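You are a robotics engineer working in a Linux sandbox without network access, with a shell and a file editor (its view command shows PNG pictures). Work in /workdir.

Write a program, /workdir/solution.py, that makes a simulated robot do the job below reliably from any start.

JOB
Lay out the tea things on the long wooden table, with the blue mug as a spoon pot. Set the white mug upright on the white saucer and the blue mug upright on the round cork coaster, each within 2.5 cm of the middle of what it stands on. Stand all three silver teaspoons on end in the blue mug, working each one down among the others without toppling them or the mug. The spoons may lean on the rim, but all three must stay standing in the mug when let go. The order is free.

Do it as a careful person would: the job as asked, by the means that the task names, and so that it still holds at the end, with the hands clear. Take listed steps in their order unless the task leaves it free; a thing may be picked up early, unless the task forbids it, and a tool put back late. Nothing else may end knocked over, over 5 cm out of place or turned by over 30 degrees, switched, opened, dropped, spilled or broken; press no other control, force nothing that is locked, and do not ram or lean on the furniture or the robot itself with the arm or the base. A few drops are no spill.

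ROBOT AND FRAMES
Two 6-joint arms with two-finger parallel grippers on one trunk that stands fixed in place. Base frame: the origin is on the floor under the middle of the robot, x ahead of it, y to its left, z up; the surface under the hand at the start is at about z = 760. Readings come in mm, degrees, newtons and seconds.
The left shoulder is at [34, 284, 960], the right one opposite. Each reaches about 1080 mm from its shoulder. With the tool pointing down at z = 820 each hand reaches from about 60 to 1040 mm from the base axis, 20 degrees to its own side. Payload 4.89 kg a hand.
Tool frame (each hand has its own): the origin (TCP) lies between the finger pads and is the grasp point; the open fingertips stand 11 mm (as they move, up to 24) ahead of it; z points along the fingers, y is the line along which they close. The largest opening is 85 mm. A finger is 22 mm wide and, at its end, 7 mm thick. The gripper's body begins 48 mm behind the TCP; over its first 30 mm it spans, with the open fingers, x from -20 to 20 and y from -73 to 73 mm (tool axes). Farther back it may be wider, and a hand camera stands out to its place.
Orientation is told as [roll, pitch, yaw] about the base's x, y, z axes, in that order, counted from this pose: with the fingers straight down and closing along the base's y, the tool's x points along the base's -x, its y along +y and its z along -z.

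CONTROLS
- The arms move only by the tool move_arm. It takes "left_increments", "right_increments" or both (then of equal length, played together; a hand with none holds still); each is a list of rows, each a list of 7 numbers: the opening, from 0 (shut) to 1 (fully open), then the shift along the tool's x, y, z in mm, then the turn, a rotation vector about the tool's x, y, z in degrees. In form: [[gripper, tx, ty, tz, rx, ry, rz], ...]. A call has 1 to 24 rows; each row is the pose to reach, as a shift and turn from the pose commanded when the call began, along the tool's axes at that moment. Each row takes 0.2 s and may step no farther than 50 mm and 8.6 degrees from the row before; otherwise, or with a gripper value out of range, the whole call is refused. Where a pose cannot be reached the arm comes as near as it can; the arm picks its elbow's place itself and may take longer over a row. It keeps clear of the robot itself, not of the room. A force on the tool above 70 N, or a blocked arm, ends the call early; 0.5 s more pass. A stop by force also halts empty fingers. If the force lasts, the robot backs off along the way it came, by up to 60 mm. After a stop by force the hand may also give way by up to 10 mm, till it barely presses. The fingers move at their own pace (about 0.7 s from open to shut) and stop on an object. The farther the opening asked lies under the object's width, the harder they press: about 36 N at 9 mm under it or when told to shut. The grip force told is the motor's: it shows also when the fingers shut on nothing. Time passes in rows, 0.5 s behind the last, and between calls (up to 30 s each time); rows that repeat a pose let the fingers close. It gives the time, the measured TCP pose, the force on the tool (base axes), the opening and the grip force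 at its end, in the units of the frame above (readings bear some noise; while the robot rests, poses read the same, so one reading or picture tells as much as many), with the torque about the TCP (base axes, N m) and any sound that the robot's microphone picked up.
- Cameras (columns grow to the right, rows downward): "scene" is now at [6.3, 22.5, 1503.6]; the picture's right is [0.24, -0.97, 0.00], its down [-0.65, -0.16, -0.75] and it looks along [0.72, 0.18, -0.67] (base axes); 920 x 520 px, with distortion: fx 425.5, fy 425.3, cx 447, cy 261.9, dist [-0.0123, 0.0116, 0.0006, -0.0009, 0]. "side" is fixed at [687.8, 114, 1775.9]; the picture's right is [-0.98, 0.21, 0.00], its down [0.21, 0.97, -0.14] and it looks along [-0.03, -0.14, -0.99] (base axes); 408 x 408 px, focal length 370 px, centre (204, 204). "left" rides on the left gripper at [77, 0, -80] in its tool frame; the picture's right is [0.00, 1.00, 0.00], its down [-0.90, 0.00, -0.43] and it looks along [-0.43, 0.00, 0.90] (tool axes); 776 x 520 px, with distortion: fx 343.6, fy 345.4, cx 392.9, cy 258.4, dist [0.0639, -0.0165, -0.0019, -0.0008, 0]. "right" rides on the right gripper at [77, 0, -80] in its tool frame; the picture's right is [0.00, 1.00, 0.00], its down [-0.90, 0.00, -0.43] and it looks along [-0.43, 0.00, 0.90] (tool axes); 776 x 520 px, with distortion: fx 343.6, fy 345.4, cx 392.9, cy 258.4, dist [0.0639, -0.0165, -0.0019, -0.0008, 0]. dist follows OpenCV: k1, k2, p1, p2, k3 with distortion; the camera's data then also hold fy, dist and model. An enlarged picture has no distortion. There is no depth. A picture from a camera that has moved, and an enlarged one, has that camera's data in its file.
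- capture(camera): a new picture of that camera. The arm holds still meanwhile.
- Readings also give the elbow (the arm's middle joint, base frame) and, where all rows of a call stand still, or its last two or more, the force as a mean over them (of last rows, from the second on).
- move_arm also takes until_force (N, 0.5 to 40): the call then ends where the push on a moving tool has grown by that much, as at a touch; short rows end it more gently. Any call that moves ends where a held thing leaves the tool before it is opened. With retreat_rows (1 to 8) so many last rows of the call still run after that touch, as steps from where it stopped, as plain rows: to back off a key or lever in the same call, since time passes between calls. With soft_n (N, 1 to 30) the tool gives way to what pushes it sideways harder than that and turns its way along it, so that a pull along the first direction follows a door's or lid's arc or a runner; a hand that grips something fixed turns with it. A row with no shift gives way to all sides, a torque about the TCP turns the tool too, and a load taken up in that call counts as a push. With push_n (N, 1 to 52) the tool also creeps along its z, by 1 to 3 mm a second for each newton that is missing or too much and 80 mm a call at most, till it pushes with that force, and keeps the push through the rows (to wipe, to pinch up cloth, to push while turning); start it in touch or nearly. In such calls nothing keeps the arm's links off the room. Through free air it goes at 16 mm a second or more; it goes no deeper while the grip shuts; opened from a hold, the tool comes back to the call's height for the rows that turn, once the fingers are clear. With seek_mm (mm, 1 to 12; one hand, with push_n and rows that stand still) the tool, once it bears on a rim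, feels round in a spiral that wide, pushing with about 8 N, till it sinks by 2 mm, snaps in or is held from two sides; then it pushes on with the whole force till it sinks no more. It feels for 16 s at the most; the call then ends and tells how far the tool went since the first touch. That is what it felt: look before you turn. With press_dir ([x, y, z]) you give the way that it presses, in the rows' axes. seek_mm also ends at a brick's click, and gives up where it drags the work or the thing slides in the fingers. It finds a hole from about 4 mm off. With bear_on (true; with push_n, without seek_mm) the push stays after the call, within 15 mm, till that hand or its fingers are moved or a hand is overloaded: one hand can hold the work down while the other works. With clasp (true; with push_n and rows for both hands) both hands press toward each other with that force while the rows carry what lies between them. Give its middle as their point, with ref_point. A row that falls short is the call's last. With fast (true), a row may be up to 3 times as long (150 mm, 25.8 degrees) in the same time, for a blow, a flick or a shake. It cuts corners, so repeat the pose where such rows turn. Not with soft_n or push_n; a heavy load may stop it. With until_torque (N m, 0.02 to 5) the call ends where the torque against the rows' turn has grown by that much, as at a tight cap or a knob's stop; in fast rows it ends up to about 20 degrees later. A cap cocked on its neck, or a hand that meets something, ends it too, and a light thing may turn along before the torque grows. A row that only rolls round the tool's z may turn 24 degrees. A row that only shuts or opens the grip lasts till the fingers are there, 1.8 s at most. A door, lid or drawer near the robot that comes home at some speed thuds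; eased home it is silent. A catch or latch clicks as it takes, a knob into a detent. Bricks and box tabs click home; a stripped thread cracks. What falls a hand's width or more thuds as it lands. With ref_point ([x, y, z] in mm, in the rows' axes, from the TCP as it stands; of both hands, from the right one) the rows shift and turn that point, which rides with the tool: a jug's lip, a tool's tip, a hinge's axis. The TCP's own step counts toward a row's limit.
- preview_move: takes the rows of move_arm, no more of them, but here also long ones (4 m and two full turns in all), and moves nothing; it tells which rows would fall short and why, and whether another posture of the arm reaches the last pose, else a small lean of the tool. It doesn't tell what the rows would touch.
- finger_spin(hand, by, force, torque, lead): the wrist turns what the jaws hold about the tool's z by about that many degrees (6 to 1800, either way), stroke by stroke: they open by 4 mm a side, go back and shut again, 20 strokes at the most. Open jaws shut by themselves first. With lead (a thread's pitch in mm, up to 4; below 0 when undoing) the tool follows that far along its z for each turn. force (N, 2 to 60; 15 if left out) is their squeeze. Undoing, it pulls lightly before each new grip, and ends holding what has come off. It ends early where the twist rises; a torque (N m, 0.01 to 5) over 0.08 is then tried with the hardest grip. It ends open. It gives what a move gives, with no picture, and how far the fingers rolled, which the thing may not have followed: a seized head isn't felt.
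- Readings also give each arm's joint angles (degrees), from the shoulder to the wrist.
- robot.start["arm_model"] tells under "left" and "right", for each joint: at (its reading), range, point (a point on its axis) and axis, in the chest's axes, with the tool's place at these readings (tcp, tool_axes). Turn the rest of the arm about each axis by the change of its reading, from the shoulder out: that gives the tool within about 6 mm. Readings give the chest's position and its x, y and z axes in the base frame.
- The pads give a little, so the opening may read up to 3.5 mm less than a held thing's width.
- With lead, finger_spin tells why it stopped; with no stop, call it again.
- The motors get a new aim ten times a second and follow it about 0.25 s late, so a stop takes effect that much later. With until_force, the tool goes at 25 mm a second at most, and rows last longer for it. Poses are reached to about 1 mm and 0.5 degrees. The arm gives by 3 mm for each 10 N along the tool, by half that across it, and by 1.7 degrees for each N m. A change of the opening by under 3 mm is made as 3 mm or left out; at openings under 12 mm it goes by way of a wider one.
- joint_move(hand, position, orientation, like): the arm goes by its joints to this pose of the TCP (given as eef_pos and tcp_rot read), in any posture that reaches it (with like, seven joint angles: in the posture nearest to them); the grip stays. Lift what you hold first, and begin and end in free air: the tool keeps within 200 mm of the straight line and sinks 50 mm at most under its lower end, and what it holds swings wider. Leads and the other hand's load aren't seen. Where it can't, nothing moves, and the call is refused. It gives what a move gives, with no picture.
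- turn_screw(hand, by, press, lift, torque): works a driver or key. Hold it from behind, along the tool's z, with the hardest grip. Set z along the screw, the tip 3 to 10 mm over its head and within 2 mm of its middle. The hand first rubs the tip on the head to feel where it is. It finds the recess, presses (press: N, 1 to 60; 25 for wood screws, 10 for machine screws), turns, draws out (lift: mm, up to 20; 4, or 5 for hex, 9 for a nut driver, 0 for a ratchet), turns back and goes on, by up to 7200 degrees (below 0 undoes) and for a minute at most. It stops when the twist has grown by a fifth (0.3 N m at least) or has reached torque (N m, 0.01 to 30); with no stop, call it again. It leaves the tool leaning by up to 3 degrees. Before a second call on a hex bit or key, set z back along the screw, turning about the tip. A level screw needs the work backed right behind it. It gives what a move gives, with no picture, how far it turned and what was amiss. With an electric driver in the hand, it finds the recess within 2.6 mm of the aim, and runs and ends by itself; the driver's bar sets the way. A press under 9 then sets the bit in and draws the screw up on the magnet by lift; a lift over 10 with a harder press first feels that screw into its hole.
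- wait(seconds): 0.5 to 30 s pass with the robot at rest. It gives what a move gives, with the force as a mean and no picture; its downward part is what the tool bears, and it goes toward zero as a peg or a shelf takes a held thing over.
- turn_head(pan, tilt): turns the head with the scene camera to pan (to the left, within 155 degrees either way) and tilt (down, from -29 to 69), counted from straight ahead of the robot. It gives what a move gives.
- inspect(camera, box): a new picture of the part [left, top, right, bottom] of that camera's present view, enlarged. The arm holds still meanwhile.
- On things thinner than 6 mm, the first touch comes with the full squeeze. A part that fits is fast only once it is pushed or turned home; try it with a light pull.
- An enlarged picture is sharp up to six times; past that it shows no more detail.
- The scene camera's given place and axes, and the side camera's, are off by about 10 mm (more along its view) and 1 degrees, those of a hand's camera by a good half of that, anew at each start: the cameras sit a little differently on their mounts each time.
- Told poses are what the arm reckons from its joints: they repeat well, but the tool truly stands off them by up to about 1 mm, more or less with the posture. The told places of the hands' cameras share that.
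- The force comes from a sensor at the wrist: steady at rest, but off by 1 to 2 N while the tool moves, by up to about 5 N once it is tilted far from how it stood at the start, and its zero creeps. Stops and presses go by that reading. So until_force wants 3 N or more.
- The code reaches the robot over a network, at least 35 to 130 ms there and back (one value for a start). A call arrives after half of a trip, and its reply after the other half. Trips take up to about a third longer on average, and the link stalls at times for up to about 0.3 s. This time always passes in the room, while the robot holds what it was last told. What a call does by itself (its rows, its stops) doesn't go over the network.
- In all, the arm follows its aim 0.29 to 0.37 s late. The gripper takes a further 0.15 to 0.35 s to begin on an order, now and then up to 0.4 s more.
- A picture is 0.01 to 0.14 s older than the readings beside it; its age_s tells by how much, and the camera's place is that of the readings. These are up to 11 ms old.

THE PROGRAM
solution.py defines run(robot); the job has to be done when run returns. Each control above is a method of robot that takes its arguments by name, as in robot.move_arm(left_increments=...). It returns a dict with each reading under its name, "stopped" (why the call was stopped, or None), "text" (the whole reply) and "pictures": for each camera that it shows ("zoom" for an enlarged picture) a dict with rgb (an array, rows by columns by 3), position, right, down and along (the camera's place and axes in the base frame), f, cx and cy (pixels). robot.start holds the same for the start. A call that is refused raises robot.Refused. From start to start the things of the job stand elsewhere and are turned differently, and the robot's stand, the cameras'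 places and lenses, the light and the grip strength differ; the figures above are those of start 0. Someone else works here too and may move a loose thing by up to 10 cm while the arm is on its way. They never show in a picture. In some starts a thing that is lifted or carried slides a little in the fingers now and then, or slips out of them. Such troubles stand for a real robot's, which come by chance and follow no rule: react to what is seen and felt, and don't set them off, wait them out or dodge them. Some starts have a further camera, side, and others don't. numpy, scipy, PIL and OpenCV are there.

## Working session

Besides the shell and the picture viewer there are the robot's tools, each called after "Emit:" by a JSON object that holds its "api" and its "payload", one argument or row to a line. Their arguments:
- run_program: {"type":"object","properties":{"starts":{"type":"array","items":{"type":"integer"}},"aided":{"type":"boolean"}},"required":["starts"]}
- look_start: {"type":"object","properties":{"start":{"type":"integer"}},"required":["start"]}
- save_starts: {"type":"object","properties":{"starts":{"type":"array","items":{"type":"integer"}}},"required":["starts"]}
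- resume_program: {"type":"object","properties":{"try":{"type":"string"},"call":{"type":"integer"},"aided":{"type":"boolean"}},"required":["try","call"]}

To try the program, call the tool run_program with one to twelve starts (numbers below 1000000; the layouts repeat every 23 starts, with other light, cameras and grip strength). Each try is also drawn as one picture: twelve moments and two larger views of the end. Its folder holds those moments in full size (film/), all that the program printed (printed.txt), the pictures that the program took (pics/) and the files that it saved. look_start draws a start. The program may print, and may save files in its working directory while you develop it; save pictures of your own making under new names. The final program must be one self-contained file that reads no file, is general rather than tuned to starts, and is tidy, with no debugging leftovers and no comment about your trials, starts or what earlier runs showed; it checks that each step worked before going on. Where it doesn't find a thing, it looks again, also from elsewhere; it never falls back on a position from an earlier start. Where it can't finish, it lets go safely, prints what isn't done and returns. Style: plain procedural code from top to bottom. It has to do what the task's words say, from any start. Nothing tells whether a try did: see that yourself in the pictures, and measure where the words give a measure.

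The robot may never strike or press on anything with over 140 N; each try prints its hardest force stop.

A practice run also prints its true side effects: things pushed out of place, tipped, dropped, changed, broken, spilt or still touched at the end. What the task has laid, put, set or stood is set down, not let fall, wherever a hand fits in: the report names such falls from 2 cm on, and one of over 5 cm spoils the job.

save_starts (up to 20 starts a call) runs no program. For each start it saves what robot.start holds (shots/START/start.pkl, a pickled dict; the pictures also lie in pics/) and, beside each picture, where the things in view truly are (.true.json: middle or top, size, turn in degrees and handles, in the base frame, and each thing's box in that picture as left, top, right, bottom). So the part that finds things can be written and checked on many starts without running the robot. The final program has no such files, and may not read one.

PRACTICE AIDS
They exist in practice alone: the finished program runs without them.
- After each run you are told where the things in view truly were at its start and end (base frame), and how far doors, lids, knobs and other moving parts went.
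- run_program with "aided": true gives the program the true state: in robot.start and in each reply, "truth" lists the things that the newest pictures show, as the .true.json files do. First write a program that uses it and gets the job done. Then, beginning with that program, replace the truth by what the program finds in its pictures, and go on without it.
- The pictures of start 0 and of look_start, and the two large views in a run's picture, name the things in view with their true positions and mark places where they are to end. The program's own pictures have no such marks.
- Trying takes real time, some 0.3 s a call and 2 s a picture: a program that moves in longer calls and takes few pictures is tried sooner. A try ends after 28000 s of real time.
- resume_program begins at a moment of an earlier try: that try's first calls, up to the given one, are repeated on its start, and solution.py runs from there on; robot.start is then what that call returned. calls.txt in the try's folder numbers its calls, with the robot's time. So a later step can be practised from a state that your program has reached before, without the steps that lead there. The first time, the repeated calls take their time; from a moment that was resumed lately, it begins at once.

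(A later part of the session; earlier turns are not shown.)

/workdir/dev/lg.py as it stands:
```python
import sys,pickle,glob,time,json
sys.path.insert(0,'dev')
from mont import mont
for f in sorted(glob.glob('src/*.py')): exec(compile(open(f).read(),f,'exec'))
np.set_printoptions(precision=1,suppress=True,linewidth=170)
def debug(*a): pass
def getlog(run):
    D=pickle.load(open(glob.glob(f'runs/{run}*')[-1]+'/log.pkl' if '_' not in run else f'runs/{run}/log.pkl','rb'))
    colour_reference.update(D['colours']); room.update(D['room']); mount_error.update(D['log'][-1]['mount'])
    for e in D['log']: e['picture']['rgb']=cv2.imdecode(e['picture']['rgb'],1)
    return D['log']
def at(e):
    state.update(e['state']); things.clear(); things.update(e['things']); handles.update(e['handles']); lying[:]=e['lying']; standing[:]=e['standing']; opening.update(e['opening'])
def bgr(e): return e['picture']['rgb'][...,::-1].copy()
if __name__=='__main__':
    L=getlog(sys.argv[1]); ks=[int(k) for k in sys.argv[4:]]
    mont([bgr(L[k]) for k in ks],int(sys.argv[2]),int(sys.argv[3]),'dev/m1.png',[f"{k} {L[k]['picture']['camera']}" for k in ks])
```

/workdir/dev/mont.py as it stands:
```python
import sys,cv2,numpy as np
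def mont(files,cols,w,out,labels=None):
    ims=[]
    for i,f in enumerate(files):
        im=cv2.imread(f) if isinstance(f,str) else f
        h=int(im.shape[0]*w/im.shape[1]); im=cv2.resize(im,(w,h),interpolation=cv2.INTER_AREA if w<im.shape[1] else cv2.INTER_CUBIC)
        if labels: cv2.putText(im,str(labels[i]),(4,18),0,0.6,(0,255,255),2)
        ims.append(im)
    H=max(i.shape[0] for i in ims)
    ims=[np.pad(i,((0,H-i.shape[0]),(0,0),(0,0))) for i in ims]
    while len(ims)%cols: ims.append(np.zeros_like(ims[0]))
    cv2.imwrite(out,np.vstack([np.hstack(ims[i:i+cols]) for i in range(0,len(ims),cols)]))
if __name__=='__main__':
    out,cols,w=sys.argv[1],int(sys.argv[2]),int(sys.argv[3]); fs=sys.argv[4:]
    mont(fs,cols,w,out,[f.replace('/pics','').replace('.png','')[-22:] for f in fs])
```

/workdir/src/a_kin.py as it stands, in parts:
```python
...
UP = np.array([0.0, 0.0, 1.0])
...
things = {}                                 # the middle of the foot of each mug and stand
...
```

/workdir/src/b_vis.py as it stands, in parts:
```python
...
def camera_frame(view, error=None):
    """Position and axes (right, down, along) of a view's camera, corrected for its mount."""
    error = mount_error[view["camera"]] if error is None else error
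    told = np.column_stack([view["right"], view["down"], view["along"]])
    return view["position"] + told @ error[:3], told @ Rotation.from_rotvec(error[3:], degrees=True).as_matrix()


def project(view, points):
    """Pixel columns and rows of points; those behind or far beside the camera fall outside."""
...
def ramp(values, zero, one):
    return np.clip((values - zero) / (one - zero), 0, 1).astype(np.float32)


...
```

```bash
cd /workdir && cat src/c_plan.py
```

```text
# ---------------------------------------------------------------- clearance

NO_SPHERES = np.zeros((0, 4))
STAND_SIZE = {"saucer": (76.0, 20.0), "coaster": (51.0, 6.0)}
SPOON_SPHERES = np.array([(x, 0, np.interp(x, [-45, 15], [1.3, 12.5]), 4) for x in range(-66, 30, 8)]
                         + [(x, y, 8, 6.5) for x, y in ((36, -5), (36, 5), (47, -8), (47, 8), (58, -5), (58, 5), (64, 0))])
MUG_SPHERES = np.array([(0, 0, 40, 40), (0, 0, 60, 40)]
                       + [(*(28 * heading(a))[:2], z, 12) for a in range(0, 360, 45) for z in (10, 85)]
                       + [(r, 0, z, 9) for r, z in HANDLE_LOOP], float)


def sphere_gap(spheres, others):
    flat = spheres.reshape(-1, 4)
    gap = np.full(len(flat), 1e3)
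    for first in range(0, len(others), 16):
        some = others[first:first + 16]
        gap = np.minimum(gap, (cdist(some[:, :3], flat[:, :3]) - some[:, 3:]).min(0))
    return gap.reshape(spheres.shape[:-1]) - spheres[..., 3]


def spoon_spheres(spoons):
    return np.concatenate([NO_SPHERES] + [placed(SPOON_SPHERES, *spoon) for spoon in spoons])


def clearance(spheres, others=NO_SPHERES, skip=None):
    """The gap of each sphere to the clutter, the table's ends, the mugs and stands, and the other spheres."""
    points = spheres[..., :3]
    index = np.moveaxis((points - CELLS[0, 0]) / CELL, -1, 0)
    gap = ndimage.map_coordinates(room["distance"], index, order=1, mode="nearest")
    gap = np.minimum(gap, np.minimum(points[..., 1] - room["ends"][0], room["ends"][1] - points[..., 1]))
    for name, foot in things.items():
        if name == skip:
            continue
        r, z = flat_distance(points, foot), points[..., 2] - foot[2]
        if name in STAND_OF:
            aside, above = np.abs(r - MUG_RADIUS + MUG_WALL / 2) - MUG_WALL / 2, z - MUG_HEIGHT
            others = np.concatenate([others, placed(MUG_SPHERES[-len(HANDLE_LOOP):], foot, turn("z", handles[name]))])
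        else:
            aside, above = r - STAND_SIZE[name][0], z - STAND_SIZE[name][1]
        gap = np.minimum(gap, np.hypot(np.maximum(aside, 0), np.maximum(above, 0)))
    return np.minimum(gap - spheres[..., 3], sphere_gap(spheres, others))


def arm_clearance(hand, q, width, others=NO_SPHERES, skip=None):
    """The smallest gap of the pads and that of the rest of the arm; the pads may come down to the table."""
    spheres = arm_spheres(hand, q, width)
    gap = clearance(spheres, others, skip)
    rest = np.minimum(gap, spheres[..., 2] - spheres[..., 3] - TABLE)[..., PAD_SPHERES:].min(-1)
    return gap[..., :PAD_SPHERES].min(-1), np.where(within_limits(q), rest, -100.0)


def arm_hull(hand, q):
    """Fewer and somewhat larger spheres round an arm, for the other arm to keep away from."""
    fingers = np.array([(0, y, z, 38) for y in (-45, 0, 45) for z in (-5, -55)], float)
    p, axes, _ = forward_kinematics(hand, q)
    body = arm_spheres(hand, q, FULL_OPEN)[..., -len(LINK_RADII) - 6:, :]
    return np.concatenate([placed(fingers, p, axes), body], -2).reshape(-1, 4)


def reachable(q):
    """Whether the arm can pass through each list of postures without a jump."""
    return within_limits(q).all(-1) & (np.abs(np.diff(q, axis=-2)) < 75).all((-1, -2))


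def risk(gap, margin):
    """A cost that is small beyond the margin and grows fast within it."""
    return np.exp(np.minimum(-3 * gap / margin, 12))


def exposure(points):
    """How bad it would be if a load fell from these points: high up, over clutter or near the edge."""
    return (points[..., 2] - TABLE) / 100 + 2 * risk(map_value(room["bare"], points) + 15, 70) + \
        6 * risk(map_value(room["inside"], points) + 15, 90)


def free_spot(near, radius, others):
    """A bare place on the table that both arms reach well."""
    grid = plane_grid(AREA_MIDDLE, (260, 260), 10, TABLE).reshape(-1, 3)
    gap = clearance(np.column_stack([grid + 10 * UP, np.zeros(len(grid))]), others)
    gap = np.minimum(gap, np.minimum(map_value(room["bare"], grid), map_value(room["inside"], grid)))
    reach = np.maximum(*(flat_distance(grid, ARM_BASE * MIRROR[hand]) for hand in HANDS))
    cost = 30 * risk(gap - radius, 40) + flat_distance(grid, near) / 200 + np.maximum(reach - 780, 0) / 20
    return grid[cost.argmin()]


# ---------------------------------------------------------------- planning

def plan_route(hand, goal, load):
    """Postures between which the arm goes to the goal; load holds the spheres of what the hand carries."""
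    start, count = joints(hand), 260
    noise = random.normal([0, -7, 0, 0, 0, 0], [12, 9, 14, 14, 12, 10], (count, 2, 6))
    noise[..., 3] += noise[..., 1] + noise[..., 2]
    noise[::2, 1] = noise[::2, 0]
    noise *= np.linspace(0, 1.6, count)[:, None, None]
    vias = start + np.sort(random.uniform(0, 1, (count, 2, 1)), 1) * (goal - start) + noise
    corners = np.concatenate([np.tile(start, (count, 1, 1)), np.clip(vias, JOINT_LOW + 1, JOINT_HIGH - 1),
                              np.tile(goal, (count, 1, 1))], 1)
    share = np.linspace(0, 1, 14)[:, None]
    q = (corners[:, :-1, None] * (1 - share) + corners[:, 1:, None] * share).reshape(count, -1, 6)
    others = np.concatenate([arm_hull(OTHER[hand], joints(OTHER[hand])), spoon_spheres(standing)])
    spheres = arm_spheres(hand, q, max(opening[hand], grip_width(hand)))
    p, axes, _ = forward_kinematics(hand, q)
    spheres = np.concatenate([spheres, placed(load, p, axes)], -2)
    gap = np.minimum(clearance(spheres, others), spheres[..., 2] - spheres[..., 3] - TABLE).min(-1)
    travel = np.linalg.norm(np.diff(spheres[..., :3], axis=1), axis=-1).max(-1)
    toll = 1 + 40 * risk(gap, 40) + (3 * exposure(spheres[..., -1, :3]) if len(load) else 0)
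    cost = (travel * (toll[:, 1:] + toll[:, :-1])).sum(1)
    cost[gap.min(1) < min(gap[0, 0] - 3, gap[0, -1] - 3, 15)] = np.inf
    return corners[cost.argmin()] if np.isfinite(cost.min()) else None


def plan_view(hand, point, busy, side=None):
    """A posture from which the hand's camera sees the point, clear of the other arm's postures in busy."""
    count = 2500
    axes = tool_axes(random.uniform(-180, 180, count), random.uniform(-25, 50, count), random.uniform(-25, 25, count))
    sight = apply(axes, np.column_stack([random.uniform(-0.4, -0.1, count), random.uniform(-0.4, 0.4, count), np.ones(count)]))
    eye = point - sight * random.uniform(230, 520, (count, 1))
    q = inverse_kinematics(hand, eye - axes @ CAMERA_PLACE, axes)
    keep = within_limits(q) & (eye[:, 2] - point[2] > 0.7 * flat_distance(eye, point))
    q, eye = q[keep], eye[keep]
    if not len(q):
        return None
    others = np.concatenate([arm_hull(OTHER[hand], busy), spoon_spheres(standing)])
    gap = np.minimum(*arm_clearance(hand, q, FULL_OPEN, others))
    line = point + np.linspace(0.2, 0.9, 10)[:, None] * (eye - point)[:, None]
    line = np.concatenate([line, np.zeros(line.shape[:2] + (1,))], -1)
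    blocked = risk(clearance(line, arm_spheres(OTHER[hand], busy[-1], 30)).min(1), 60)
    cost = 20 * risk(gap, 60) + 10 * blocked + np.linalg.norm(eye - point, axis=1) / 120
    cost += np.abs(q - joints(hand)).max(1) / 300
    if side is not None:
        cost += 3 * (1 - unit(eye - point) @ side)
    cost[gap < 30] = np.inf
    return q[cost.argmin()] if np.isfinite(cost.min()) else None


PINCH_OPEN, PINCH_HOVER = 34.0, 65.0


def rim_pinches(count):
    """Tool poses, in the frame of a mug, with one finger inside its wall and one outside."""
    yaw = random.uniform(-180, 180, count)
    axes = tool_axes(yaw, random.uniform(-45, 45, count))
    wall = (MUG_RADIUS - MUG_WALL / 2) * heading(yaw + random.choice([-90, 90], count))
    depth = np.interp(-axes[:, 2, 2], [0.8, 0.96], [9, 16])
    return wall + (MUG_HEIGHT - depth[:, None]) * UP - 12 * axes[..., 2], axes


def plan_mug(name, target, hands, held=None):
    """How to take a mug by its rim and carry it, low and upright, to the target.

    With held, the tool's pose in the mug's frame, the mug is in the hand already.
    """
    count, start, best = 5000, things[name], None
    share = np.linspace(0, 1, 9)
    for hand in hands:
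        offset, grip = rim_pinches(count) if held is None else (np.tile(held[0], (count, 1)), np.tile(held[1], (count, 1, 1)))
        spin, bow = random.uniform(-1, 1, (2, count, 1)) * np.array([130, 110])[:, None, None]
        lift = random.choice([28, 28, 28, 45, 70, 120], (count, 1))
        feet = start + share[:, None] * (target - start)
        feet = feet + (bow * np.sin(np.pi * share))[..., None] * heading(bearing(target - start) + 90)
        feet[..., 2] = TABLE + np.maximum(lift, 22 + stand_height(feet))
        feet = np.concatenate([np.tile(start, (count, 1, 1)), feet, np.tile(target, (count, 1, 1))], 1)
        frames = turn("z", handles[name] + spin * np.r_[0, share, 1])
        p, axes = feet + apply(frames, offset[:, None]), frames @ grip[:, None]
        q = inverse_kinematics(hand, p, axes)
        q_ends = inverse_kinematics(hand, p[:, [0, -1]] + PINCH_HOVER * UP, axes[:, [0, -1]])
        keep = np.flatnonzero(reachable(q) & within_limits(q_ends).all(1))[:900]
        if not len(keep):
            continue
        feet, frames, p, axes, q, q_ends = (part[keep] for part in (feet, frames, p, axes, q, q_ends))
        own = arm_clearance(hand, q[:, 0], PINCH_OPEN, spoon_spheres(standing))
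        arm = np.minimum(*arm_clearance(hand, np.concatenate([q, q_ends], 1), PINCH_OPEN, skip=name)).min(1)
        mug = clearance(placed(MUG_SPHERES, feet[:, 2:-1], frames[:, 2:-1]), spoon_spheres(lying), skip=name).min((1, 2))
        cost = 10 * (risk(np.minimum(*own), 8) * (held is None) + risk(arm, 35) + risk(mug, 15))
        cost += 2 * exposure(feet[:, 2:-2]).mean(1) + np.abs(spin[keep, 0]) / 150 + np.abs(bow[keep, 0]) / 200
        cost += (axes[:, 0, 2, 2] + 1) * 5 + 3 * risk(q[..., 2].min(1) - JOINT_LOW[2], 25)
        if name == "blue mug":
            cost += np.abs(wrap(bearing(frames[:, -1, :, 0]) - bearing(target))) / 150
        cost[(arm < 8) | (mug < 2) | ((np.minimum(*own) < 1) & (held is None))] = np.inf
        i = cost.argmin()
        if np.isfinite(cost[i]) and (best is None or cost[i] < best["cost"]):
            best = dict(cost=cost[i], hand=hand, target=target, p=p[i], axes=axes[i], q=q[i], hover=q_ends[i, 0],
                        held=(offset[keep[i]], grip[keep[i]]), handle=bearing(frames[i, -1, :, 0]),
                        gaps=(own[0][i], own[1][i], arm[i], mug[i]))
    return best


def stand_height(points):
    """The height over the table of the rim of a stand that a mug at these points comes near."""
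    return np.max([height * ramp(flat_distance(points, things[name]) - radius - MUG_RADIUS, 90, 30)
                   for name, (radius, height) in STAND_SIZE.items()], axis=0)


SPOON_OPEN, SPOON_HOVER, SPOON_RISE, RELEASE_OPEN = 24.0, 85.0, 102.0, 16.0
SPOON_TIP, SPOON_REST = np.array([70.0, 0.0, 9.0]), np.array([-22.0, 0.0, 5.5])


def face_down(spoon):
    return spoon[1][2, 2] < 0


def spoon_grips(spoon, from_end, yaw, tilt, roll):
    """Tool poses round a lying spoon's handle with the fingertips on the table, and how deep they hold it."""
    origin, frame = spoon
    axes = tool_axes(bearing(frame[:, 0]) + yaw, tilt, roll)
    x = np.asarray(from_end, float) - SPOON_HALF
    point = origin + np.stack([x, 0 * x, np.interp(x, [-45, 15], [1.3, 12.7])], -1) @ frame.T
    slopes = np.abs(axes[..., 2, :])
    depth = (point[..., 2] - TABLE - slopes[..., :2] @ [11, SPOON_OPEN / 2 + 7]) / slopes[..., 2]
    return point - (24 - depth)[..., None] * axes[..., 2], axes, depth


def in_frame(pose, p, axes):
    """A pose, told in the frame of another."""
    return (p - pose[0]) @ pose[1], pose[1].T @ axes


def out_of_frame(pose, p, axes):
    return pose[0] + apply(pose[1], p), pose[1] @ axes


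def pick_cost(hand, p, axes, others):
    """The cost of coming down to these tool poses at the table, and the postures on the way."""
    heights = np.array([SPOON_HOVER, 35.0, 0.0])[:, None] * UP
    q = inverse_kinematics(hand, p[..., None, :] + heights, np.repeat(axes[..., None, :, :], 3, -3))
    pads, rest = (gap.min(-1) for gap in arm_clearance(hand, q, SPOON_OPEN, others))
    cost = 4 * (risk(pads, 12) + risk(rest, 15) + risk(q[..., 2].min(-1) - JOINT_LOW[2], 15))
    return np.where((pads < 0) | (rest < 2), np.inf, cost), q


def other_spoons(spoon):
    return spoon_spheres([other for other in lying + standing if other is not spoon])


def plan_shift(spoon):
    """How to take a spoon that lies awkwardly by its neck and lay it down at a handier place."""
    count, best, others = 1500, None, other_spoons(spoon)
    target = free_spot(spoon[0], 95, others)
    for hand in HANDS:
        shape = random.uniform([55, -40, -25], [84, 40, 25], (count, 3)) if not face_down(spoon) else \
            random.uniform([15, -40, -25], [55, 40, 25], (count, 3))
        p, axes, depth = spoon_grips(spoon, shape[:, 0], random.choice([0, 180], count), shape[:, 1], shape[:, 2])
        spin = random.uniform(-90, 90, count)
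        laid = target + apply(turn("z", spin), p - at_height(spoon[0], TABLE)), turn("z", spin) @ axes
        (taking, q), (laying, q_laid) = pick_cost(hand, p, axes, others), pick_cost(hand, *laid, others)
        cost = taking + laying + 6 * risk(depth, 10) + np.abs(shape[:, 1:]) @ [0.02, 0.08] + np.abs(spin) / 100
        i = cost.argmin()
        if np.isfinite(cost[i]) and (best is None or cost[i] < best["cost"]):
            best = dict(cost=cost[i], hand=hand, spoon=spoon, grip=in_frame(spoon, p[i], axes[i]), q=q[i], q_laid=q_laid[i],
                        target=target, yaw=bearing(spoon[1][:, 0]) + spin[i], gaps=(*shape[i], depth[i], spin[i]))
    return best


def leaning_spoon(tip, rest, hollow):
    """Origin and axes of spoons by their tips, a point on their handles, and the way their hollows face."""
    along = unit(tip - rest)
    across = unit(np.cross(hollow, along))
    chord = SPOON_TIP - SPOON_REST
    axes = np.stack([along, across, np.cross(along, across)], -1) @ turn("y", np.degrees(np.arctan2(chord[2], chord[0])))
    return tip - axes @ SPOON_TIP, axes


def chosen_spoons(grip, choices):
    """The poses in the blue mug for rows of: the hand's heading, then seen along it the places of the
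    spoon's tip and of its handle at the rim, and the tip's height over the floor."""
    ahead, aside = heading(choices[:, 0]), heading(choices[:, 0] + 90)
    base = things["blue mug"] + choices[:, 5:] * UP
    tip = base + MUG_FLOOR * UP + choices[:, 1:2] * ahead + choices[:, 2:3] * aside
    rest = base + MUG_HEIGHT * UP + choices[:, 3:4] * ahead + choices[:, 4:5] * aside
    return leaning_spoon(tip, rest, ahead * np.sign(grip[1][2, 2]))


def insertion_cost(hand, grip, choices):
    """The cost of each way to stand a spoon in the mug, and the postures from above it to the way out."""
    mug, (origins, frames) = things["blue mug"], chosen_spoons(grip, choices)
    p, axes = out_of_frame((origins, frames), *grip)
    rises = np.array([SPOON_RISE, 60, 40, 25, 12, 0])[:, None] * UP
    path = np.concatenate([p[:, None] + rises, np.moveaxis(way_out(p, axes), 0, 1)], 1)
    q = inverse_kinematics(hand, path, np.repeat(axes[:, None], path.shape[1], 1))
    earlier = spoon_spheres(standing)
    pads, rest = (gap.min(1) for gap in arm_clearance(hand, q, RELEASE_OPEN, np.concatenate([earlier, spoon_spheres(lying)])))
    spoon = placed(SPOON_SPHERES, origins[:, None] + np.linspace(90, 0, 10)[:, None] * UP, frames[:, None])
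    among = sphere_gap(spoon, earlier).min((1, 2))
    wall = MUG_RADIUS - MUG_WALL - (flat_distance(spoon[:, -1, -7:, :3], mug) + spoon[:, -1, -7:, 3]).max(1)
    tip, handle, short = choices[:, 1:3], choices[:, 3:5], choices[:, 5]
    lean = handle - tip
    cost = 6 * (risk(pads, 6) + risk(rest, 5) + risk(wall, 6)) + 2 * risk(among, 10)
    cost += 2 * risk(q[..., 2].min(1) - JOINT_LOW[2], 15) + short / 4
    # Let go, it is to sink away from the hand onto the rim. The bowls stand one before the other.
    cost += risk(lean[:, 0] - np.abs(lean[:, 1]) - 8, 12) + np.abs(np.linalg.norm(handle, axis=1) - 30) / 15
    cost += np.abs(tip[:, 0] - (7, -6, -17)[min(len(standing), 2)]) / 3 + np.abs(tip[:, 1]) / 20
    if not standing:
        cost += np.abs(wrap(choices[:, 0] - bearing(mug - ARM_BASE * MIRROR[hand]))) / 60 + np.abs(handle[:, 1]) / 20
    cost += 100.0 * ((pads < 0) | (rest < 1) | ~reachable(q))
    insertion_cost.gaps = np.column_stack([pads, rest, among, wall])
    return cost, q


def way_out(p, axes):
    """The tool's places as it leaves a spoon in the mug: back and up, then straight up."""
    back = p - 30 * axes[..., 2] + 15 * UP
    return np.stack([back, back + 70 * UP])


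def plan_insertion(hand, grip, guess=None):
    """Where a spoon in this grip goes down in the blue mug with the most room."""
    low, high = np.array([-400, -22, -16, -5, -28, 0]), np.array([400, 16, 16, 30, 28, 11])
    choices = random.uniform(low, high, (700, 6))
    choices[:, 0] = bearing(things["blue mug"] - ARM_BASE * MIRROR[hand]) + random.uniform(-130, 130, len(choices))
    if guess is not None:
        choices = guess + random.normal(0, [5, 3, 3, 3, 3, 2], (200, 6))
    for spread, keep in ((1.0, 25), (0.7, 12), (0.4, 6), (0.2, 3)):
        choices = np.clip(choices, low, high)
        best = choices[insertion_cost(hand, grip, choices)[0].argsort()[:keep]]
        nudge = random.normal(0, spread * np.array([12, 5, 4, 6, 6, 4]), (200, 6))
        choices = np.concatenate([best, np.clip(best[random.integers(keep, size=200)] + nudge, low, high)])
    cost, q = insertion_cost(hand, grip, choices)
    i = cost.argmin()
    spoon = tuple(part[i] for part in chosen_spoons(grip, choices))
    return dict(cost=cost[i], q=q[i], spoon=spoon, choice=choices[i], gaps=np.r_[insertion_cost.gaps[i], choices[i]]) if cost[i] < 100 else None


def plan_spoon():
    """The spoon that is best taken next: by which hand, in which grip, and how it goes into the mug."""
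    best = None
    for hand in HANDS:
        for yaw in (0, 180):
            picks = []
            for spoon in lying:
                p, axes, _ = spoon_grips(spoon, 32 if face_down(spoon) else 43, yaw, 0, 0)
                picks.append((*pick_cost(hand, p, axes, other_spoons(spoon)), spoon, in_frame(spoon, p, axes)))
            cost, q, spoon, grip = min(picks, key=lambda pick: pick[0])
            insertion = plan_insertion(hand, grip) if np.isfinite(cost) else None
            if insertion is not None and (best is None or cost + insertion["cost"] < best["cost"]):
                best = dict(cost=cost + insertion["cost"], hand=hand, spoon=spoon, grip=grip, q=q, insertion=insertion)
    return best
```

```bash
cd /workdir && cat src/d_move.py src/e_job.py
```

```text
# ---------------------------------------------------------------- moving

def send(robot, hand, positions, axes, **guards):
    """Take the tool through these poses. Tells why it stopped short, or None."""
    for first in range(0, len(positions), 24):
        p, frame = tool_pose(hand)
        shifts = (positions[first:first + 24] - p) @ frame
        turns = Rotation.from_matrix(frame.T @ axes[first:first + 24]).as_rotvec(degrees=True)
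        rows = np.column_stack([np.full(len(shifts), opening[hand] / FULL_OPEN), shifts, turns])
        try:
            if note(robot.move_arm(**{hand + "_increments": rows.tolist()}, **guards))["stopped"]:
                return state["stopped"]
        except robot.Refused as refusal:
            debug("REFUSED", refusal)
            return str(refusal)
    return None


def glide(robot, hand, positions, axes=None, step=25.0, **guards):
    """Go in straight lines through one or more poses, by about step mm a row."""
    p, frame = tool_pose(hand)
    positions = np.vstack([p, positions])
    axes = np.broadcast_to(frame if axes is None else axes, (len(positions) - 1, 3, 3))
    frames = Rotation.from_matrix(np.concatenate([frame[None], axes]))
    lengths = np.maximum(np.linalg.norm(np.diff(positions, axis=0), axis=1) / step,
                         np.degrees((frames[:-1].inv() * frames[1:]).magnitude()) / 4)
    marks = np.r_[0, np.cumsum(np.ceil(lengths + 1e-6))]
    rows = np.arange(1, marks[-1] + 1)
    return send(robot, hand, np.column_stack([np.interp(rows, marks, part) for part in positions.T]),
                Slerp(marks, frames)(rows).as_matrix(), **guards)


def swing(robot, hand, postures, step=42.0):
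    """Go through these postures, with the joints turning evenly between them."""
    corners = np.vstack([joints(hand), postures])
    q = np.concatenate([np.linspace(a, b, 400) for a, b in zip(corners, corners[1:])])
    p, axes, _ = forward_kinematics(hand, q)
    frames = Rotation.from_matrix(axes)
    lengths = np.maximum(np.linalg.norm(np.diff(p, axis=0), axis=1) / step,
                         np.degrees((frames[:-1].inv() * frames[1:]).magnitude()) / (step / 6))
    total = np.cumsum(lengths)
    rows = np.minimum(np.searchsorted(total, np.linspace(0, total[-1], int(total[-1]) + 2)[1:]) + 1, len(q) - 1)
    return send(robot, hand, p[rows], axes[rows])


def travel(robot, hand, goal, load=NO_SPHERES):
    """Go to a posture by a clear route. Tells whether the arm got there."""
    for _ in range(3):
        corners = plan_route(hand, goal, load)
        if corners is not None:
            stopped = swing(robot, hand, corners[1:], 28.0 if len(load) else 42.0)
            return not stopped and np.abs(joints(hand) - goal).max() < 8
    return False


def set_grip(robot, hand, width):
    opening[hand] = width
    note(robot.move_arm(**{hand + "_increments": [[width / FULL_OPEN, 0, 0, 0, 0, 0, 0]] * 2}))


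def lower(robot, hand, p, beyond, step=2.0):
    """Go straight down until something is touched, at most beyond mm under p. Tells the height over p."""
    glide(robot, hand, p - beyond * UP, step=step, until_force=3.0)
    return tool_pose(hand)[0][2] - p[2]


def rise(robot, hand, height, **guards):
    return glide(robot, hand, tool_pose(hand)[0] + height * UP, **guards)


def holds(hand):
    return opening[hand] == 0 and 1.5 < grip_width(hand) < 16


def high_posture(hand, x, y, z, yaw):
    """The posture for a pose with the fingers down, given for the right hand and mirrored for the left."""
    return inverse_kinematics(hand, np.array([x, y, z]) * MIRROR[hand], tool_axes(yaw * MIRROR[hand][1]))


def park(robot, hand):
    """Take a hand out of the way, high up on its own side."""
    goal = high_posture(hand, 400, -350, 1200, 0)
    if np.abs(joints(hand) - goal).max() > 2 and not (room and travel(robot, hand, goal)):
        rise(robot, hand, max(1150 - tool_pose(hand)[0][2], 0))
        swing(robot, hand, goal)


# ---------------------------------------------------------------- looking

SURVEY_POSES = ((450, -130, 0), (660, -80, -80), (750, -130, 0), (740, -230, 80), (760, -200, 150), (520, -280, 90))
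SURVEY_SHIFTS = ((0, 0, 0, 0), (-50, 40, -20, 4), (25, -20, -45, -4))
KIND_OF = {"white mug": "mug", "blue mug": "mug", "saucer": "saucer", "coaster": "coaster"}
MUG_OUTLINE = np.array([(*(MUG_RADIUS + 3) * heading(a)[:2], z) for a in range(0, 360, 20) for z in (2, MUG_HEIGHT + 3)])
CLOSE_SPAN = 220.0
head = {}                                   # the head camera's whole picture, for aiming enlarged ones


def snap(robot, camera, box=None):
    """A picture, with the spheres of the robot as it stood."""
    if box is None:
        picture = robot.capture(camera=camera)["pictures"][camera]
    else:
        picture = robot.inspect(camera=camera, box=[int(edge) for edge in box])["pictures"]["zoom"]
    body = [arm_spheres(hand, joints(hand), grip_width(hand))[:FINGER_SPHERES if hand == camera else None] for hand in HANDS]
    return dict(picture, camera=camera, robot=np.concatenate(body))


def enlarged(robot, picture, point, span):
    """A picture from the same camera that takes in about span mm round the point."""
    size = np.array(picture["rgb"].shape[1::-1], float)
    zoom = np.clip(size[1] * np.linalg.norm(point - picture["position"]) / picture["f"] / span, 1.0, 6.0)
    corner = np.clip(np.ravel(project(picture, point[None])) - size / zoom / 2, 0, size - size / zoom)
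    return snap(robot, picture["camera"], np.r_[corner, corner + size / zoom])


def hand_view(robot, hand, point, close):
    picture = snap(robot, hand)
    return make_view(enlarged(robot, picture, point, CLOSE_SPAN) if close else picture)


def look(robot, point, close=False):
    """Views of a point from the head and from each hand that has it in sight."""
    views = [make_view(enlarged(robot, head, point, CLOSE_SPAN if close else 2 * CLOSE_SPAN))]
    for hand in HANDS:
        p, axes = tool_pose(hand)
        x, y, z = (point - p) @ axes - CAMERA_PLACE
        if 0 < z < 600 and -1.3 < x / z < 0.3 and abs(y / z) < 1.0:
            views.append(hand_view(robot, hand, point, close and z > 180))
    return views


def watch(robot, hand, point, busy, side=None):
    """Set the idle hand where it sees the point and is out of the other arm's way."""
    busy = np.vstack([joints(OTHER[hand]), busy])
    goal = plan_view(hand, point, busy, side)
    opening[hand] = FULL_OPEN
    if goal is None or not travel(robot, hand, goal):
        park(robot, hand)


def without(views, names):
    """The views with the named mugs masked."""
    masked = [dict(view, seen=view["seen"].copy()) for view in views]
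    for view in masked:
        for name in names:
            blank_out(view, things[name] + MUG_OUTLINE)
    return masked


def locate(views, name, reach):
    """Bring a mug's or stand's place up to date, if it shows within reach of where it was."""
    kind, guess = KIND_OF[name], things[name]
    if kind != "mug":
        views = without(views, [mug for mug in STAND_OF if mug in things])
    for attempt in range(2):
        place, score, shown = fit_round(views, kind, guess, 10)
        debug("locate", name, place, score, shown)
        if score > (0.5 if kind == "mug" else 0.42) and shown > 0.35 and flat_distance(place, guess) < 9:
            things[name] = place
            return True
        guess = round_candidates(views, kind, things[name], reach, guess[2])[0][0]
    return False


def look_into_mug(robot, expected):
    """Find the spoons that stand in the blue mug, from more sides if they aren't as many as expected."""
    point = things["blue mug"] + 110 * UP
    views = []
    for attempt in range(2):
        for hand in HANDS:
            round_by = MIRROR[hand][1] * (random.uniform(95, 125) if attempt % 2 else random.uniform(20, 60))
            watch(robot, hand, point, joints(OTHER[hand]), unit(heading(bearing(-point) + round_by) + 0.8 * UP))
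            views.append(hand_view(robot, hand, point, True))
        views.append(make_view(enlarged(robot, head, point, CLOSE_SPAN)))
    debug("looked into mug", expected)


def survey(robot, number):
    """Look over the whole table from many sides, each time from other places, and find everything anew."""
    dx, dy, spin, pan = SURVEY_SHIFTS[number % len(SURVEY_SHIFTS)]
    for hand in HANDS:
        opening[hand] = FULL_OPEN
        park(robot, hand)
    note(robot.turn_head(pan=pan, tilt=50))
    head.update(snap(robot, "scene"))
    pictures = [dict(head), enlarged(robot, head, AREA_MIDDLE, 600)]
    for hand in HANDS:
        for x, y, yaw in SURVEY_POSES:
            swing(robot, hand, high_posture(hand, x + dx, y + dy, 1150, yaw + spin))
            pictures.append(snap(robot, hand))
        swing(robot, hand, high_posture(hand, 400, -350, 1200, 0))
    if number == 0:
        for camera in mount_error:
            learn_colours(camera, [picture for picture in pictures if picture["camera"] == camera])
    views = [make_view(picture) for picture in pictures]
    if number == 0:
        near = [view for view in views if view["camera"] != "scene"]
        marks = [(kind, place) for kind, count in (("mug", 2), ("saucer", 1), ("coaster", 1))
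                 for place, _ in round_candidates(near, kind, AREA_MIDDLE, AREA_HALF, slack=10, count=count)]
        calibrate(views, calibrate(views, marks, rough=True), rough=False)
    find_all(views)


def find_all(views):
    things.clear()
    mugs = [fit_round(views, "mug", guess, 8) for guess, _ in round_candidates(views, "mug", AREA_MIDDLE, AREA_HALF, TABLE + 3, 5, 2)]
    debug("mugs", mugs, [blueness(views, place) for place, _, _ in mugs])
    for place, score, _ in mugs:
        if score > 0.5:
            things.setdefault("blue mug" if blueness(views, place) > 0.4 else "white mug", place)
    bare = without(views, list(things))
    for name in STAND_SIZE:
        guess = round_candidates(bare, name, AREA_MIDDLE, AREA_HALF)[0][0]
        place, score, _ = fit_round(bare, name, guess, 6)
        debug("survey", name, place, score)
        if score > 0.4:
            things[name] = place
    for name in set(STAND_OF) & set(things):
        raised = any(flat_distance(things[name], things[stand]) < 40 for stand in set(STAND_SIZE) & set(things))
        things[name] = fit_round(views, "mug", at_height(things[name], STAND_TOP if raised else TABLE), 5)[0]
        handles[name] = handle_bearing(views, name, things[name])
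    lying.clear()
    for place, yaw, score in spoon_candidates(bare, AREA_MIDDLE, AREA_HALF - [40, 140], 4):
        spoon, contrast = max((fit_spoon(bare, place, yaw, over) for over in (False, True)), key=lambda fit: fit[1])
        debug("spoon", spoon[0], yaw, score, contrast)
        if score > 0.4 and contrast > 0.3:
            lying.append(spoon)
    map_room(views)
    debug("things", things, handles)


# ---------------------------------------------------------------- the mugs

def on_stand(name):
    stand = STAND_OF[name]
    return name in things and stand in things and flat_distance(things[name], things[stand]) < 15


def take_mug(robot, name, plan):
    """Pinch a mug's rim. Tells whether the hand has it."""
    hand, planned = plan["hand"], things[name]
    park(robot, hand)
    watch(robot, OTHER[hand], plan["target"], np.vstack([plan["hover"], plan["q"][::2]]))
    opening[hand] = PINCH_OPEN
    if not travel(robot, hand, plan["hover"]):
        return False
    if not locate(look(robot, planned + MUG_HEIGHT * UP), name, 20) or flat_distance(things[name], planned) > 12:
        return False
    pinch = plan["p"][0] + things[name] - planned
    glide(robot, hand, pinch + (PINCH_HOVER - 15) * UP, plan["axes"][0])
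    if lower(robot, hand, pinch, 0, step=4) > 4:
        return False
    set_grip(robot, hand, 0)
    debug("pinched", grip_width(hand))
    plan["p"][1] += things[name] - planned
    return holds(hand)


def carry_mug(robot, name, plan):
    """Carry the held mug to just over its target. Tells whether it is still in the hand."""
    stopped = glide(robot, plan["hand"], plan["p"][1:-1], plan["axes"][1:-1], step=18)
    things[name], handles[name] = plan["target"] + plan["p"][-2] - plan["p"][-1], plan["handle"]
    return holds(plan["hand"]) and not stopped


def place_mug(robot, name):
    """Set a mug on its stand, or on the way to it where no one grip reaches both. Tells whether that worked."""
    stand = STAND_OF[name]
    aside = free_spot((things[name] + things[stand]) / 2, 85, spoon_spheres(lying))
    plan = plan_mug(name, at_height(things[stand], STAND_TOP), HANDS) or plan_mug(name, aside, HANDS)
    debug("plan", name, plan and (plan["hand"], plan["cost"], plan["gaps"], plan["handle"], plan["target"]))
    if plan is None or not take_mug(robot, name, plan) or not carry_mug(robot, name, plan):
        return False
    hand, target = plan["hand"], plan["target"]
    # The stand may have been moved meanwhile. Where it hasn't, the mug may well hide it.
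    while target is not aside and locate(look(robot, target), stand, 130):
        target = at_height(things[stand], STAND_TOP)
        if flat_distance(target, plan["target"]) < 8:
            break
        plan = plan_mug(name, target, [hand], plan["held"]) or plan_mug(name, aside, [hand], plan["held"])
        if plan is None or not carry_mug(robot, name, plan):
            return False
        target = plan["target"]
    rest = plan["p"][-1] + target - plan["target"]
    glide(robot, hand, rest + 16 * UP, plan["axes"][-1], step=4, until_force=3.0)
    height = lower(robot, hand, rest, 10)
    debug("set down", height, grip_width(hand))
    set_grip(robot, hand, PINCH_OPEN - 4)
    rise(robot, hand, PINCH_HOVER, step=12)
    things[name] = target
    views = look(robot, target + MUG_HEIGHT / 2 * UP)
    return not standing and locate(views, name, 20) and (target is aside or on_stand(name))


# ---------------------------------------------------------------- the spoons

def take_spoon(robot, plan):
    """Pick up a lying spoon. Tells the tool's place where it took it, or None if the hand doesn't have it."""
    hand, planned = plan["hand"], plan["spoon"]
    opening[hand] = 50.0
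    if not travel(robot, hand, plan["q"][0]):
        return None
    spoon, contrast = fit_spoon(look(robot, planned[0]), planned[0], bearing(planned[1][:, 0]), face_down(planned))
    debug("hover", spoon[0] - planned[0], bearing(spoon[1][:, 0]) - bearing(planned[1][:, 0]), contrast)
    if contrast < 0.3:
        return None
    p, axes = out_of_frame(spoon, *plan["grip"])
    opening[hand] = SPOON_OPEN
    glide(robot, hand, [p + 60 * UP, p + 55 * UP, p + 26 * UP], axes, step=10)
    height = lower(robot, hand, p, 8)
    if abs(height) > 3.5:
        debug("touch", height)
        return None
    rise(robot, hand, 1.0)
    set_grip(robot, hand, 0)
    debug("gripped", height, grip_width(hand))
    # A handle that has rolled onto its edge reads too thin.
    if not holds(hand) or grip_width(hand) < 4.8:
        return None
    lying[:] = [other for other in lying if other is not planned]
    rise(robot, hand, 35, step=10)
    return p if holds(hand) else None


def held_spheres(grip):
    """The spheres of a held spoon in the tool's frame."""
    return placed(SPOON_SPHERES, *in_frame(grip, np.zeros(3), np.eye(3)))


def lay_spoon(robot, hand, grip, q):
    """Lay the held spoon on the table; q ends with the postures just over the place and at it."""
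    if not holds(hand) or not travel(robot, hand, q[-2], held_spheres(grip)) or not holds(hand):
        return False
    lower(robot, hand, forward_kinematics(hand, q[-1])[0], 5)
    set_grip(robot, hand, SPOON_OPEN)
    rise(robot, hand, SPOON_HOVER, step=12)
    return True


def shift_spoon(robot):
    """Lay a spoon that can't be taken for the mug at a handier place. Tells whether that worked."""
    plan = min(filter(None, map(plan_shift, lying)), key=lambda plan: plan["cost"], default=None)
    debug("plan shift", plan and (plan["hand"], plan["cost"], plan["gaps"], plan["target"]))
    if plan is None:
        return False
    hand = plan["hand"]
    park(robot, OTHER[hand])
    if take_spoon(robot, plan) is None or not lay_spoon(robot, hand, plan["grip"], plan["q_laid"]):
        return False
    spoon, contrast = fit_spoon(look(robot, plan["target"]), plan["target"], plan["yaw"], face_down(plan["spoon"]))
    debug("laid", spoon[0] - plan["target"], contrast)
    lying.append(spoon)
    return contrast > 0.35


def work_down(robot, hand, grip, choice):
    """Lower the held spoon into the mug, trying its tip beside whatever it meets. Tells whether it is down."""
    for ahead, aside in ((0, 0), (-6, 0), (-2, 6), (-2, -6), (5, 0)):
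        nudged = choice + [0, ahead, aside, 0, 0, 0]
        if np.hypot(*nudged[1:3]) > 25 and (ahead or aside):
            continue
        p, axes = (part[0] for part in out_of_frame(chosen_spoons(grip, nudged[None]), *grip))
        glide(robot, hand, at_height(p, tool_pose(hand)[0][2]), axes, step=4, until_force=3.0)
        height = lower(robot, hand, p, 0, step=3)
        debug("down", height, choice[5], grip_width(hand), state[hand + "_force"])
        if height < 4 or not holds(hand):
            return True
        rise(robot, hand, 5)
    return False


def stand_spoon(robot):
    """Stand one more spoon in the blue mug. Tells whether that worked."""
    plan = plan_spoon()
    if plan is None:
        return shift_spoon(robot)
    hand, grip, insertion, mug = plan["hand"], plan["grip"], plan["insertion"], things["blue mug"]
    debug("plan spoon", hand, grip[1][0, 0], plan["cost"], insertion["gaps"])
    edge_on = insertion["spoon"][1][:, 1]
    edge_on = edge_on * np.sign(edge_on @ (ARM_BASE * MIRROR[OTHER[hand]] - mug))
    park(robot, hand)
    watch(robot, OTHER[hand], mug + 140 * UP, np.vstack([plan["q"][::2], insertion["q"][[5, 6, 0]]]), unit(edge_on + UP))
    if take_spoon(robot, plan) is None:
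        return False
    ready = travel(robot, hand, insertion["q"][0], held_spheres(grip)) and holds(hand)
    if ready:
        views = look(robot, mug + 140 * UP, close=True)
        debug("held", grip[0], grip_width(hand))
        ready = locate(views, "blue mug", 12) and flat_distance(things["blue mug"], mug) < 10
    if ready and not work_down(robot, hand, grip, insertion["choice"]):
        glide(robot, hand, forward_kinematics(hand, insertion["q"][0])[0], step=10)
        ready = False
    if not ready:
        lay_spoon(robot, hand, plan["grip"], plan["q"])
        return False
    set_grip(robot, hand, RELEASE_OPEN)
    glide(robot, hand, way_out(*tool_pose(hand)), step=8)
    origin, frame = insertion["spoon"]
    standing.append((origin + things["blue mug"] - mug - insertion["choice"][5] * UP, frame))
    look_into_mug(robot, len(standing))
    return True


# ---------------------------------------------------------------- the job

def let_go(robot):
    """Put down gently whatever a hand still holds, and take the hand up."""
    for hand in HANDS:
        p = tool_pose(hand)[0]
        if holds(hand) and p[2] > TABLE + 30:
            lower(robot, hand, at_height(p, TABLE), 0, step=3)
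        if opening[hand] == 0:
            set_grip(robot, hand, SPOON_OPEN)
        if p[2] < TABLE + 170:
            rise(robot, hand, 70, step=12)


def left_to_do():
    """What isn't done, as far as the pictures show."""
    left = [f"the {name} was not found" for name in KIND_OF if name not in things]
    left += [f"the {name} does not stand on the {stand}" for name, stand in STAND_OF.items() if not on_stand(name)]
    if lying or len(standing) < 3:
        left.append(f"{len(standing)} of 3 spoons are seen standing in the blue mug, {len(lying)} lying on the table")
    return left


def next_step(failures):
    """The mug that is to be placed next, or "spoon", or None. What has failed again and again is left."""
    steps = [name for name in ("white mug", "blue mug") if name in things and STAND_OF[name] in things and not on_stand(name)]
    steps += ["spoon"] if lying and "blue mug" in things else []
    return next((step for step in steps if failures.count(step) < (9 if step == "spoon" else 5)), None)


def run(robot):
    note(robot.start)
    failures, idle_looks = [], 0
    for number in range(24):
        survey(robot, number)
        step = next_step(failures)
        idle_looks = 0 if step else idle_looks + 1
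        if not left_to_do() or idle_looks == 3:
            break
        for _ in range(10):
            if step is None:
                break
            if not (stand_spoon(robot) if step == "spoon" else place_mug(robot, step)):
                debug("SETBACK", step, state["stopped"])
                failures.append(step)
                break
            step = next_step(failures)
        let_go(robot)
    for hand in HANDS:
        park(robot, hand)
    print("Not done: " + "; ".join(left_to_do()) if left_to_do() else "The tea things are laid out.")
```

```bash
cd /workdir && rm -f dev/m1.png && python dev/lg.py 011_start3 4 480 70 71 72 73 74 75 76 77 78 79 && cat dev/t11.py dev/t10.py && ls runs/011_start3
```

```text
__name__='x'
exec(open('dev/lg.py').read())
def slim_layer(view, point):
    scale = view["f"] / np.linalg.norm(camera_frame(view)[0] - point)
    level = cv2.GaussianBlur(np.sqrt(view["rgb"] * np.float32(255)), (0, 0), max(0.6, 0.3 * scale))
    ground = cv2.medianBlur(level.astype(np.uint8), min(2 * int(22 * scale) + 1, 201))
    d = np.linalg.norm(level - ground, axis=-1)
    k=max(int(2.0*scale),1)
    return cv2.morphologyEx(ramp(d, 14, 40), cv2.MORPH_CLOSE, np.ones((k,k)))
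out=[]
for r,ks in (('008_start2',(70,71,72)),('008_start7',(69,70,71)),('008_start8',(67,68,69))):
    L=getlog(r)
    for k in ks:
        e=L[k]; at(e); v=e['picture']; c=things['blue mug']+110*UP
        s=slim_layer(v,c); u,w=np.ravel(project(v,c[None])); h=int(75*v['f']/np.linalg.norm(camera_frame(v)[0]-c)); 
        M=np.float32([[150/h,0,150-u*150/h],[0,150/h,150-w*150/h]])
        out+=[cv2.warpAffine(bgr(e),M,(300,300)),cv2.cvtColor((cv2.warpAffine(s,M,(300,300))*255).astype(np.uint8),8)]
mont(out,6,300,'dev/m1.png',['']*len(out))
__name__='x'
exec(open('dev/lg.py').read())
def desc(c,d,mug):
    tip=c-70*d; top=c+70*d; rim=c+d*(mug[2]+95-c[2])/d[2]
    return f"az{bearing(rim-mug):5.0f} r{flat_distance(rim,mug):3.0f} lean{np.degrees(np.arccos(d[2])):3.0f} tip{(tip-mug).round()}"
for r in sys.argv[1:]:
    L=getlog(r); n=0; print(r)
    for k,e in enumerate(L):
        at(e)
        if len(standing)>n and e['picture']['camera']=='scene':
            n=len(standing); mug=things['blue mug']
            print('  p',k,'pred',desc(standing[-1][0]+standing[-1][1]@[0,0,7],-standing[-1][1][:,0],mug))
            for t in e['truth']:
                if t['name']=='teaspoon' and t['centre'][2]>800:
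                    c=np.array(t['centre']); d=unit(np.array(t['handles'][0])-c)
                    print('       true',desc(c,d,mug),t['yaw'],t['tilt'],t['foot_top_z'])
calls.txt
debug.txt
film
film.png
log.pkl
moves.txt
pics
printed.txt
solution.py
```

View /workdir/dev/m1.png

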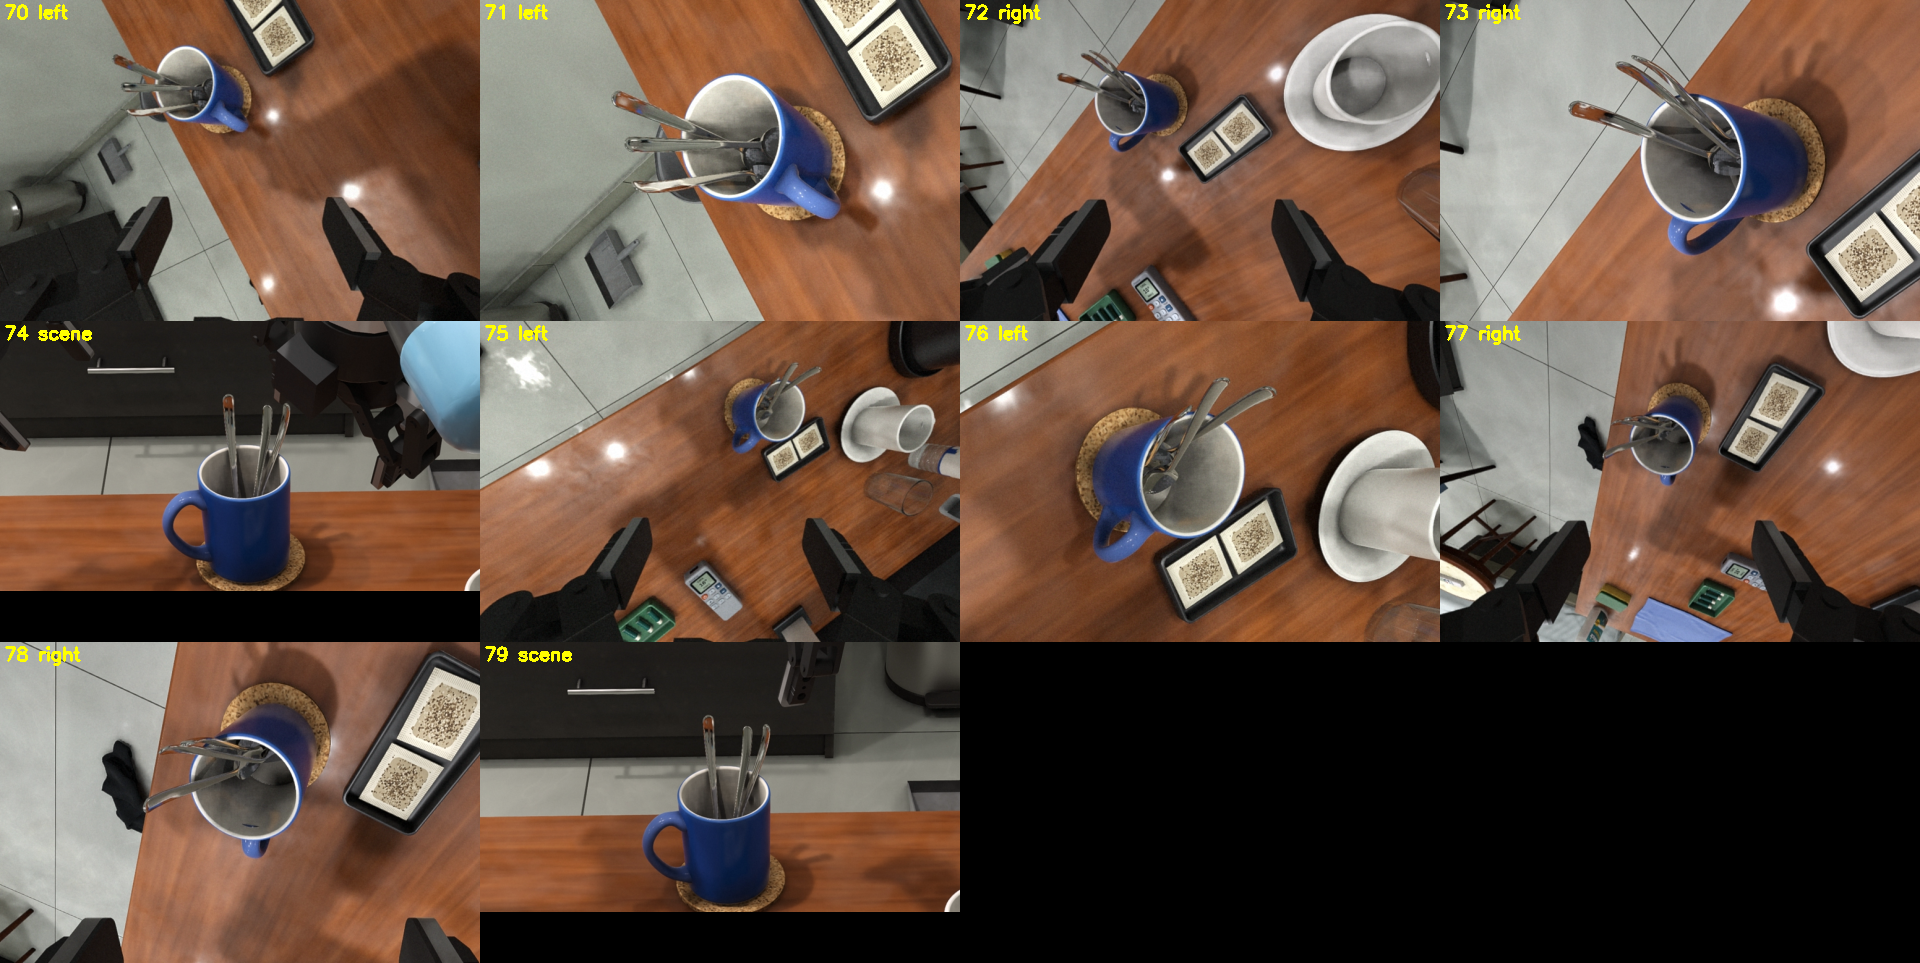

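```bash
cd /workdir && cat > dev/t15.py <<'EOF'
__name__='x'
exec(open('dev/lg.py').read())
def slim_layer(view, point):
    scale = view["f"] / np.linalg.norm(camera_frame(view)[0] - point)
    level = cv2.GaussianBlur(np.sqrt(view["rgb"] * np.float32(255)), (0, 0), max(0.7, 0.3 * scale))
    disc = cv2.getStructuringElement(cv2.MORPH_ELLIPSE, (2 * int(7 * scale) + 1,) * 2)
    a = cv2.morphologyEx(cv2.morphologyEx(level, cv2.MORPH_OPEN, disc), cv2.MORPH_CLOSE, disc)
    b = cv2.morphologyEx(cv2.morphologyEx(level, cv2.MORPH_CLOSE, disc), cv2.MORPH_OPEN, disc)
    d1 = np.linalg.norm(level - (a+b)/2, axis=-1)
    g = np.sqrt(sum((cv2.Sobel(level,-1,i,1-i)/8*scale)**2 for i in (0,1)).sum(-1))
    return ramp(d1, 12, 35), ramp(g,8,30)
out=[]
for r,ks in (('011_start3',(71,73,74,76,78)),('011_start14',None),('011_start4',None)):
    L=getlog(r)
    if ks is None: n=len(L); ks=(n-9,n-7,n-6,n-4,n-2) ; 
    if r!='011_start3':
        idx=[k for k,e in enumerate(L) if len(e['standing'])==3][:10]; ks=[idx[i] for i in (1,3,4,6,8)]
    for k in ks[:4]:
        e=L[k]; at(e); v=e['picture']; c=things['blue mug']+110*UP
        s=slim_layer(v,c); u,w=np.ravel(project(v,c[None])); h=int(75*v['f']/np.linalg.norm(camera_frame(v)[0]-c)); 
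        M=np.float32([[150/h,0,150-u*150/h],[0,150/h,150-w*150/h]])
        out+=[cv2.warpAffine(bgr(e),M,(300,300))]+[cv2.cvtColor((cv2.warpAffine(x,M,(300,300))*255).astype(np.uint8),8) for x in s]
mont(out,6,300,'dev/m1.png',['']*len(out))
EOF
rm -f dev/m1.png; python dev/t15.py
```

```text
(no output)
```

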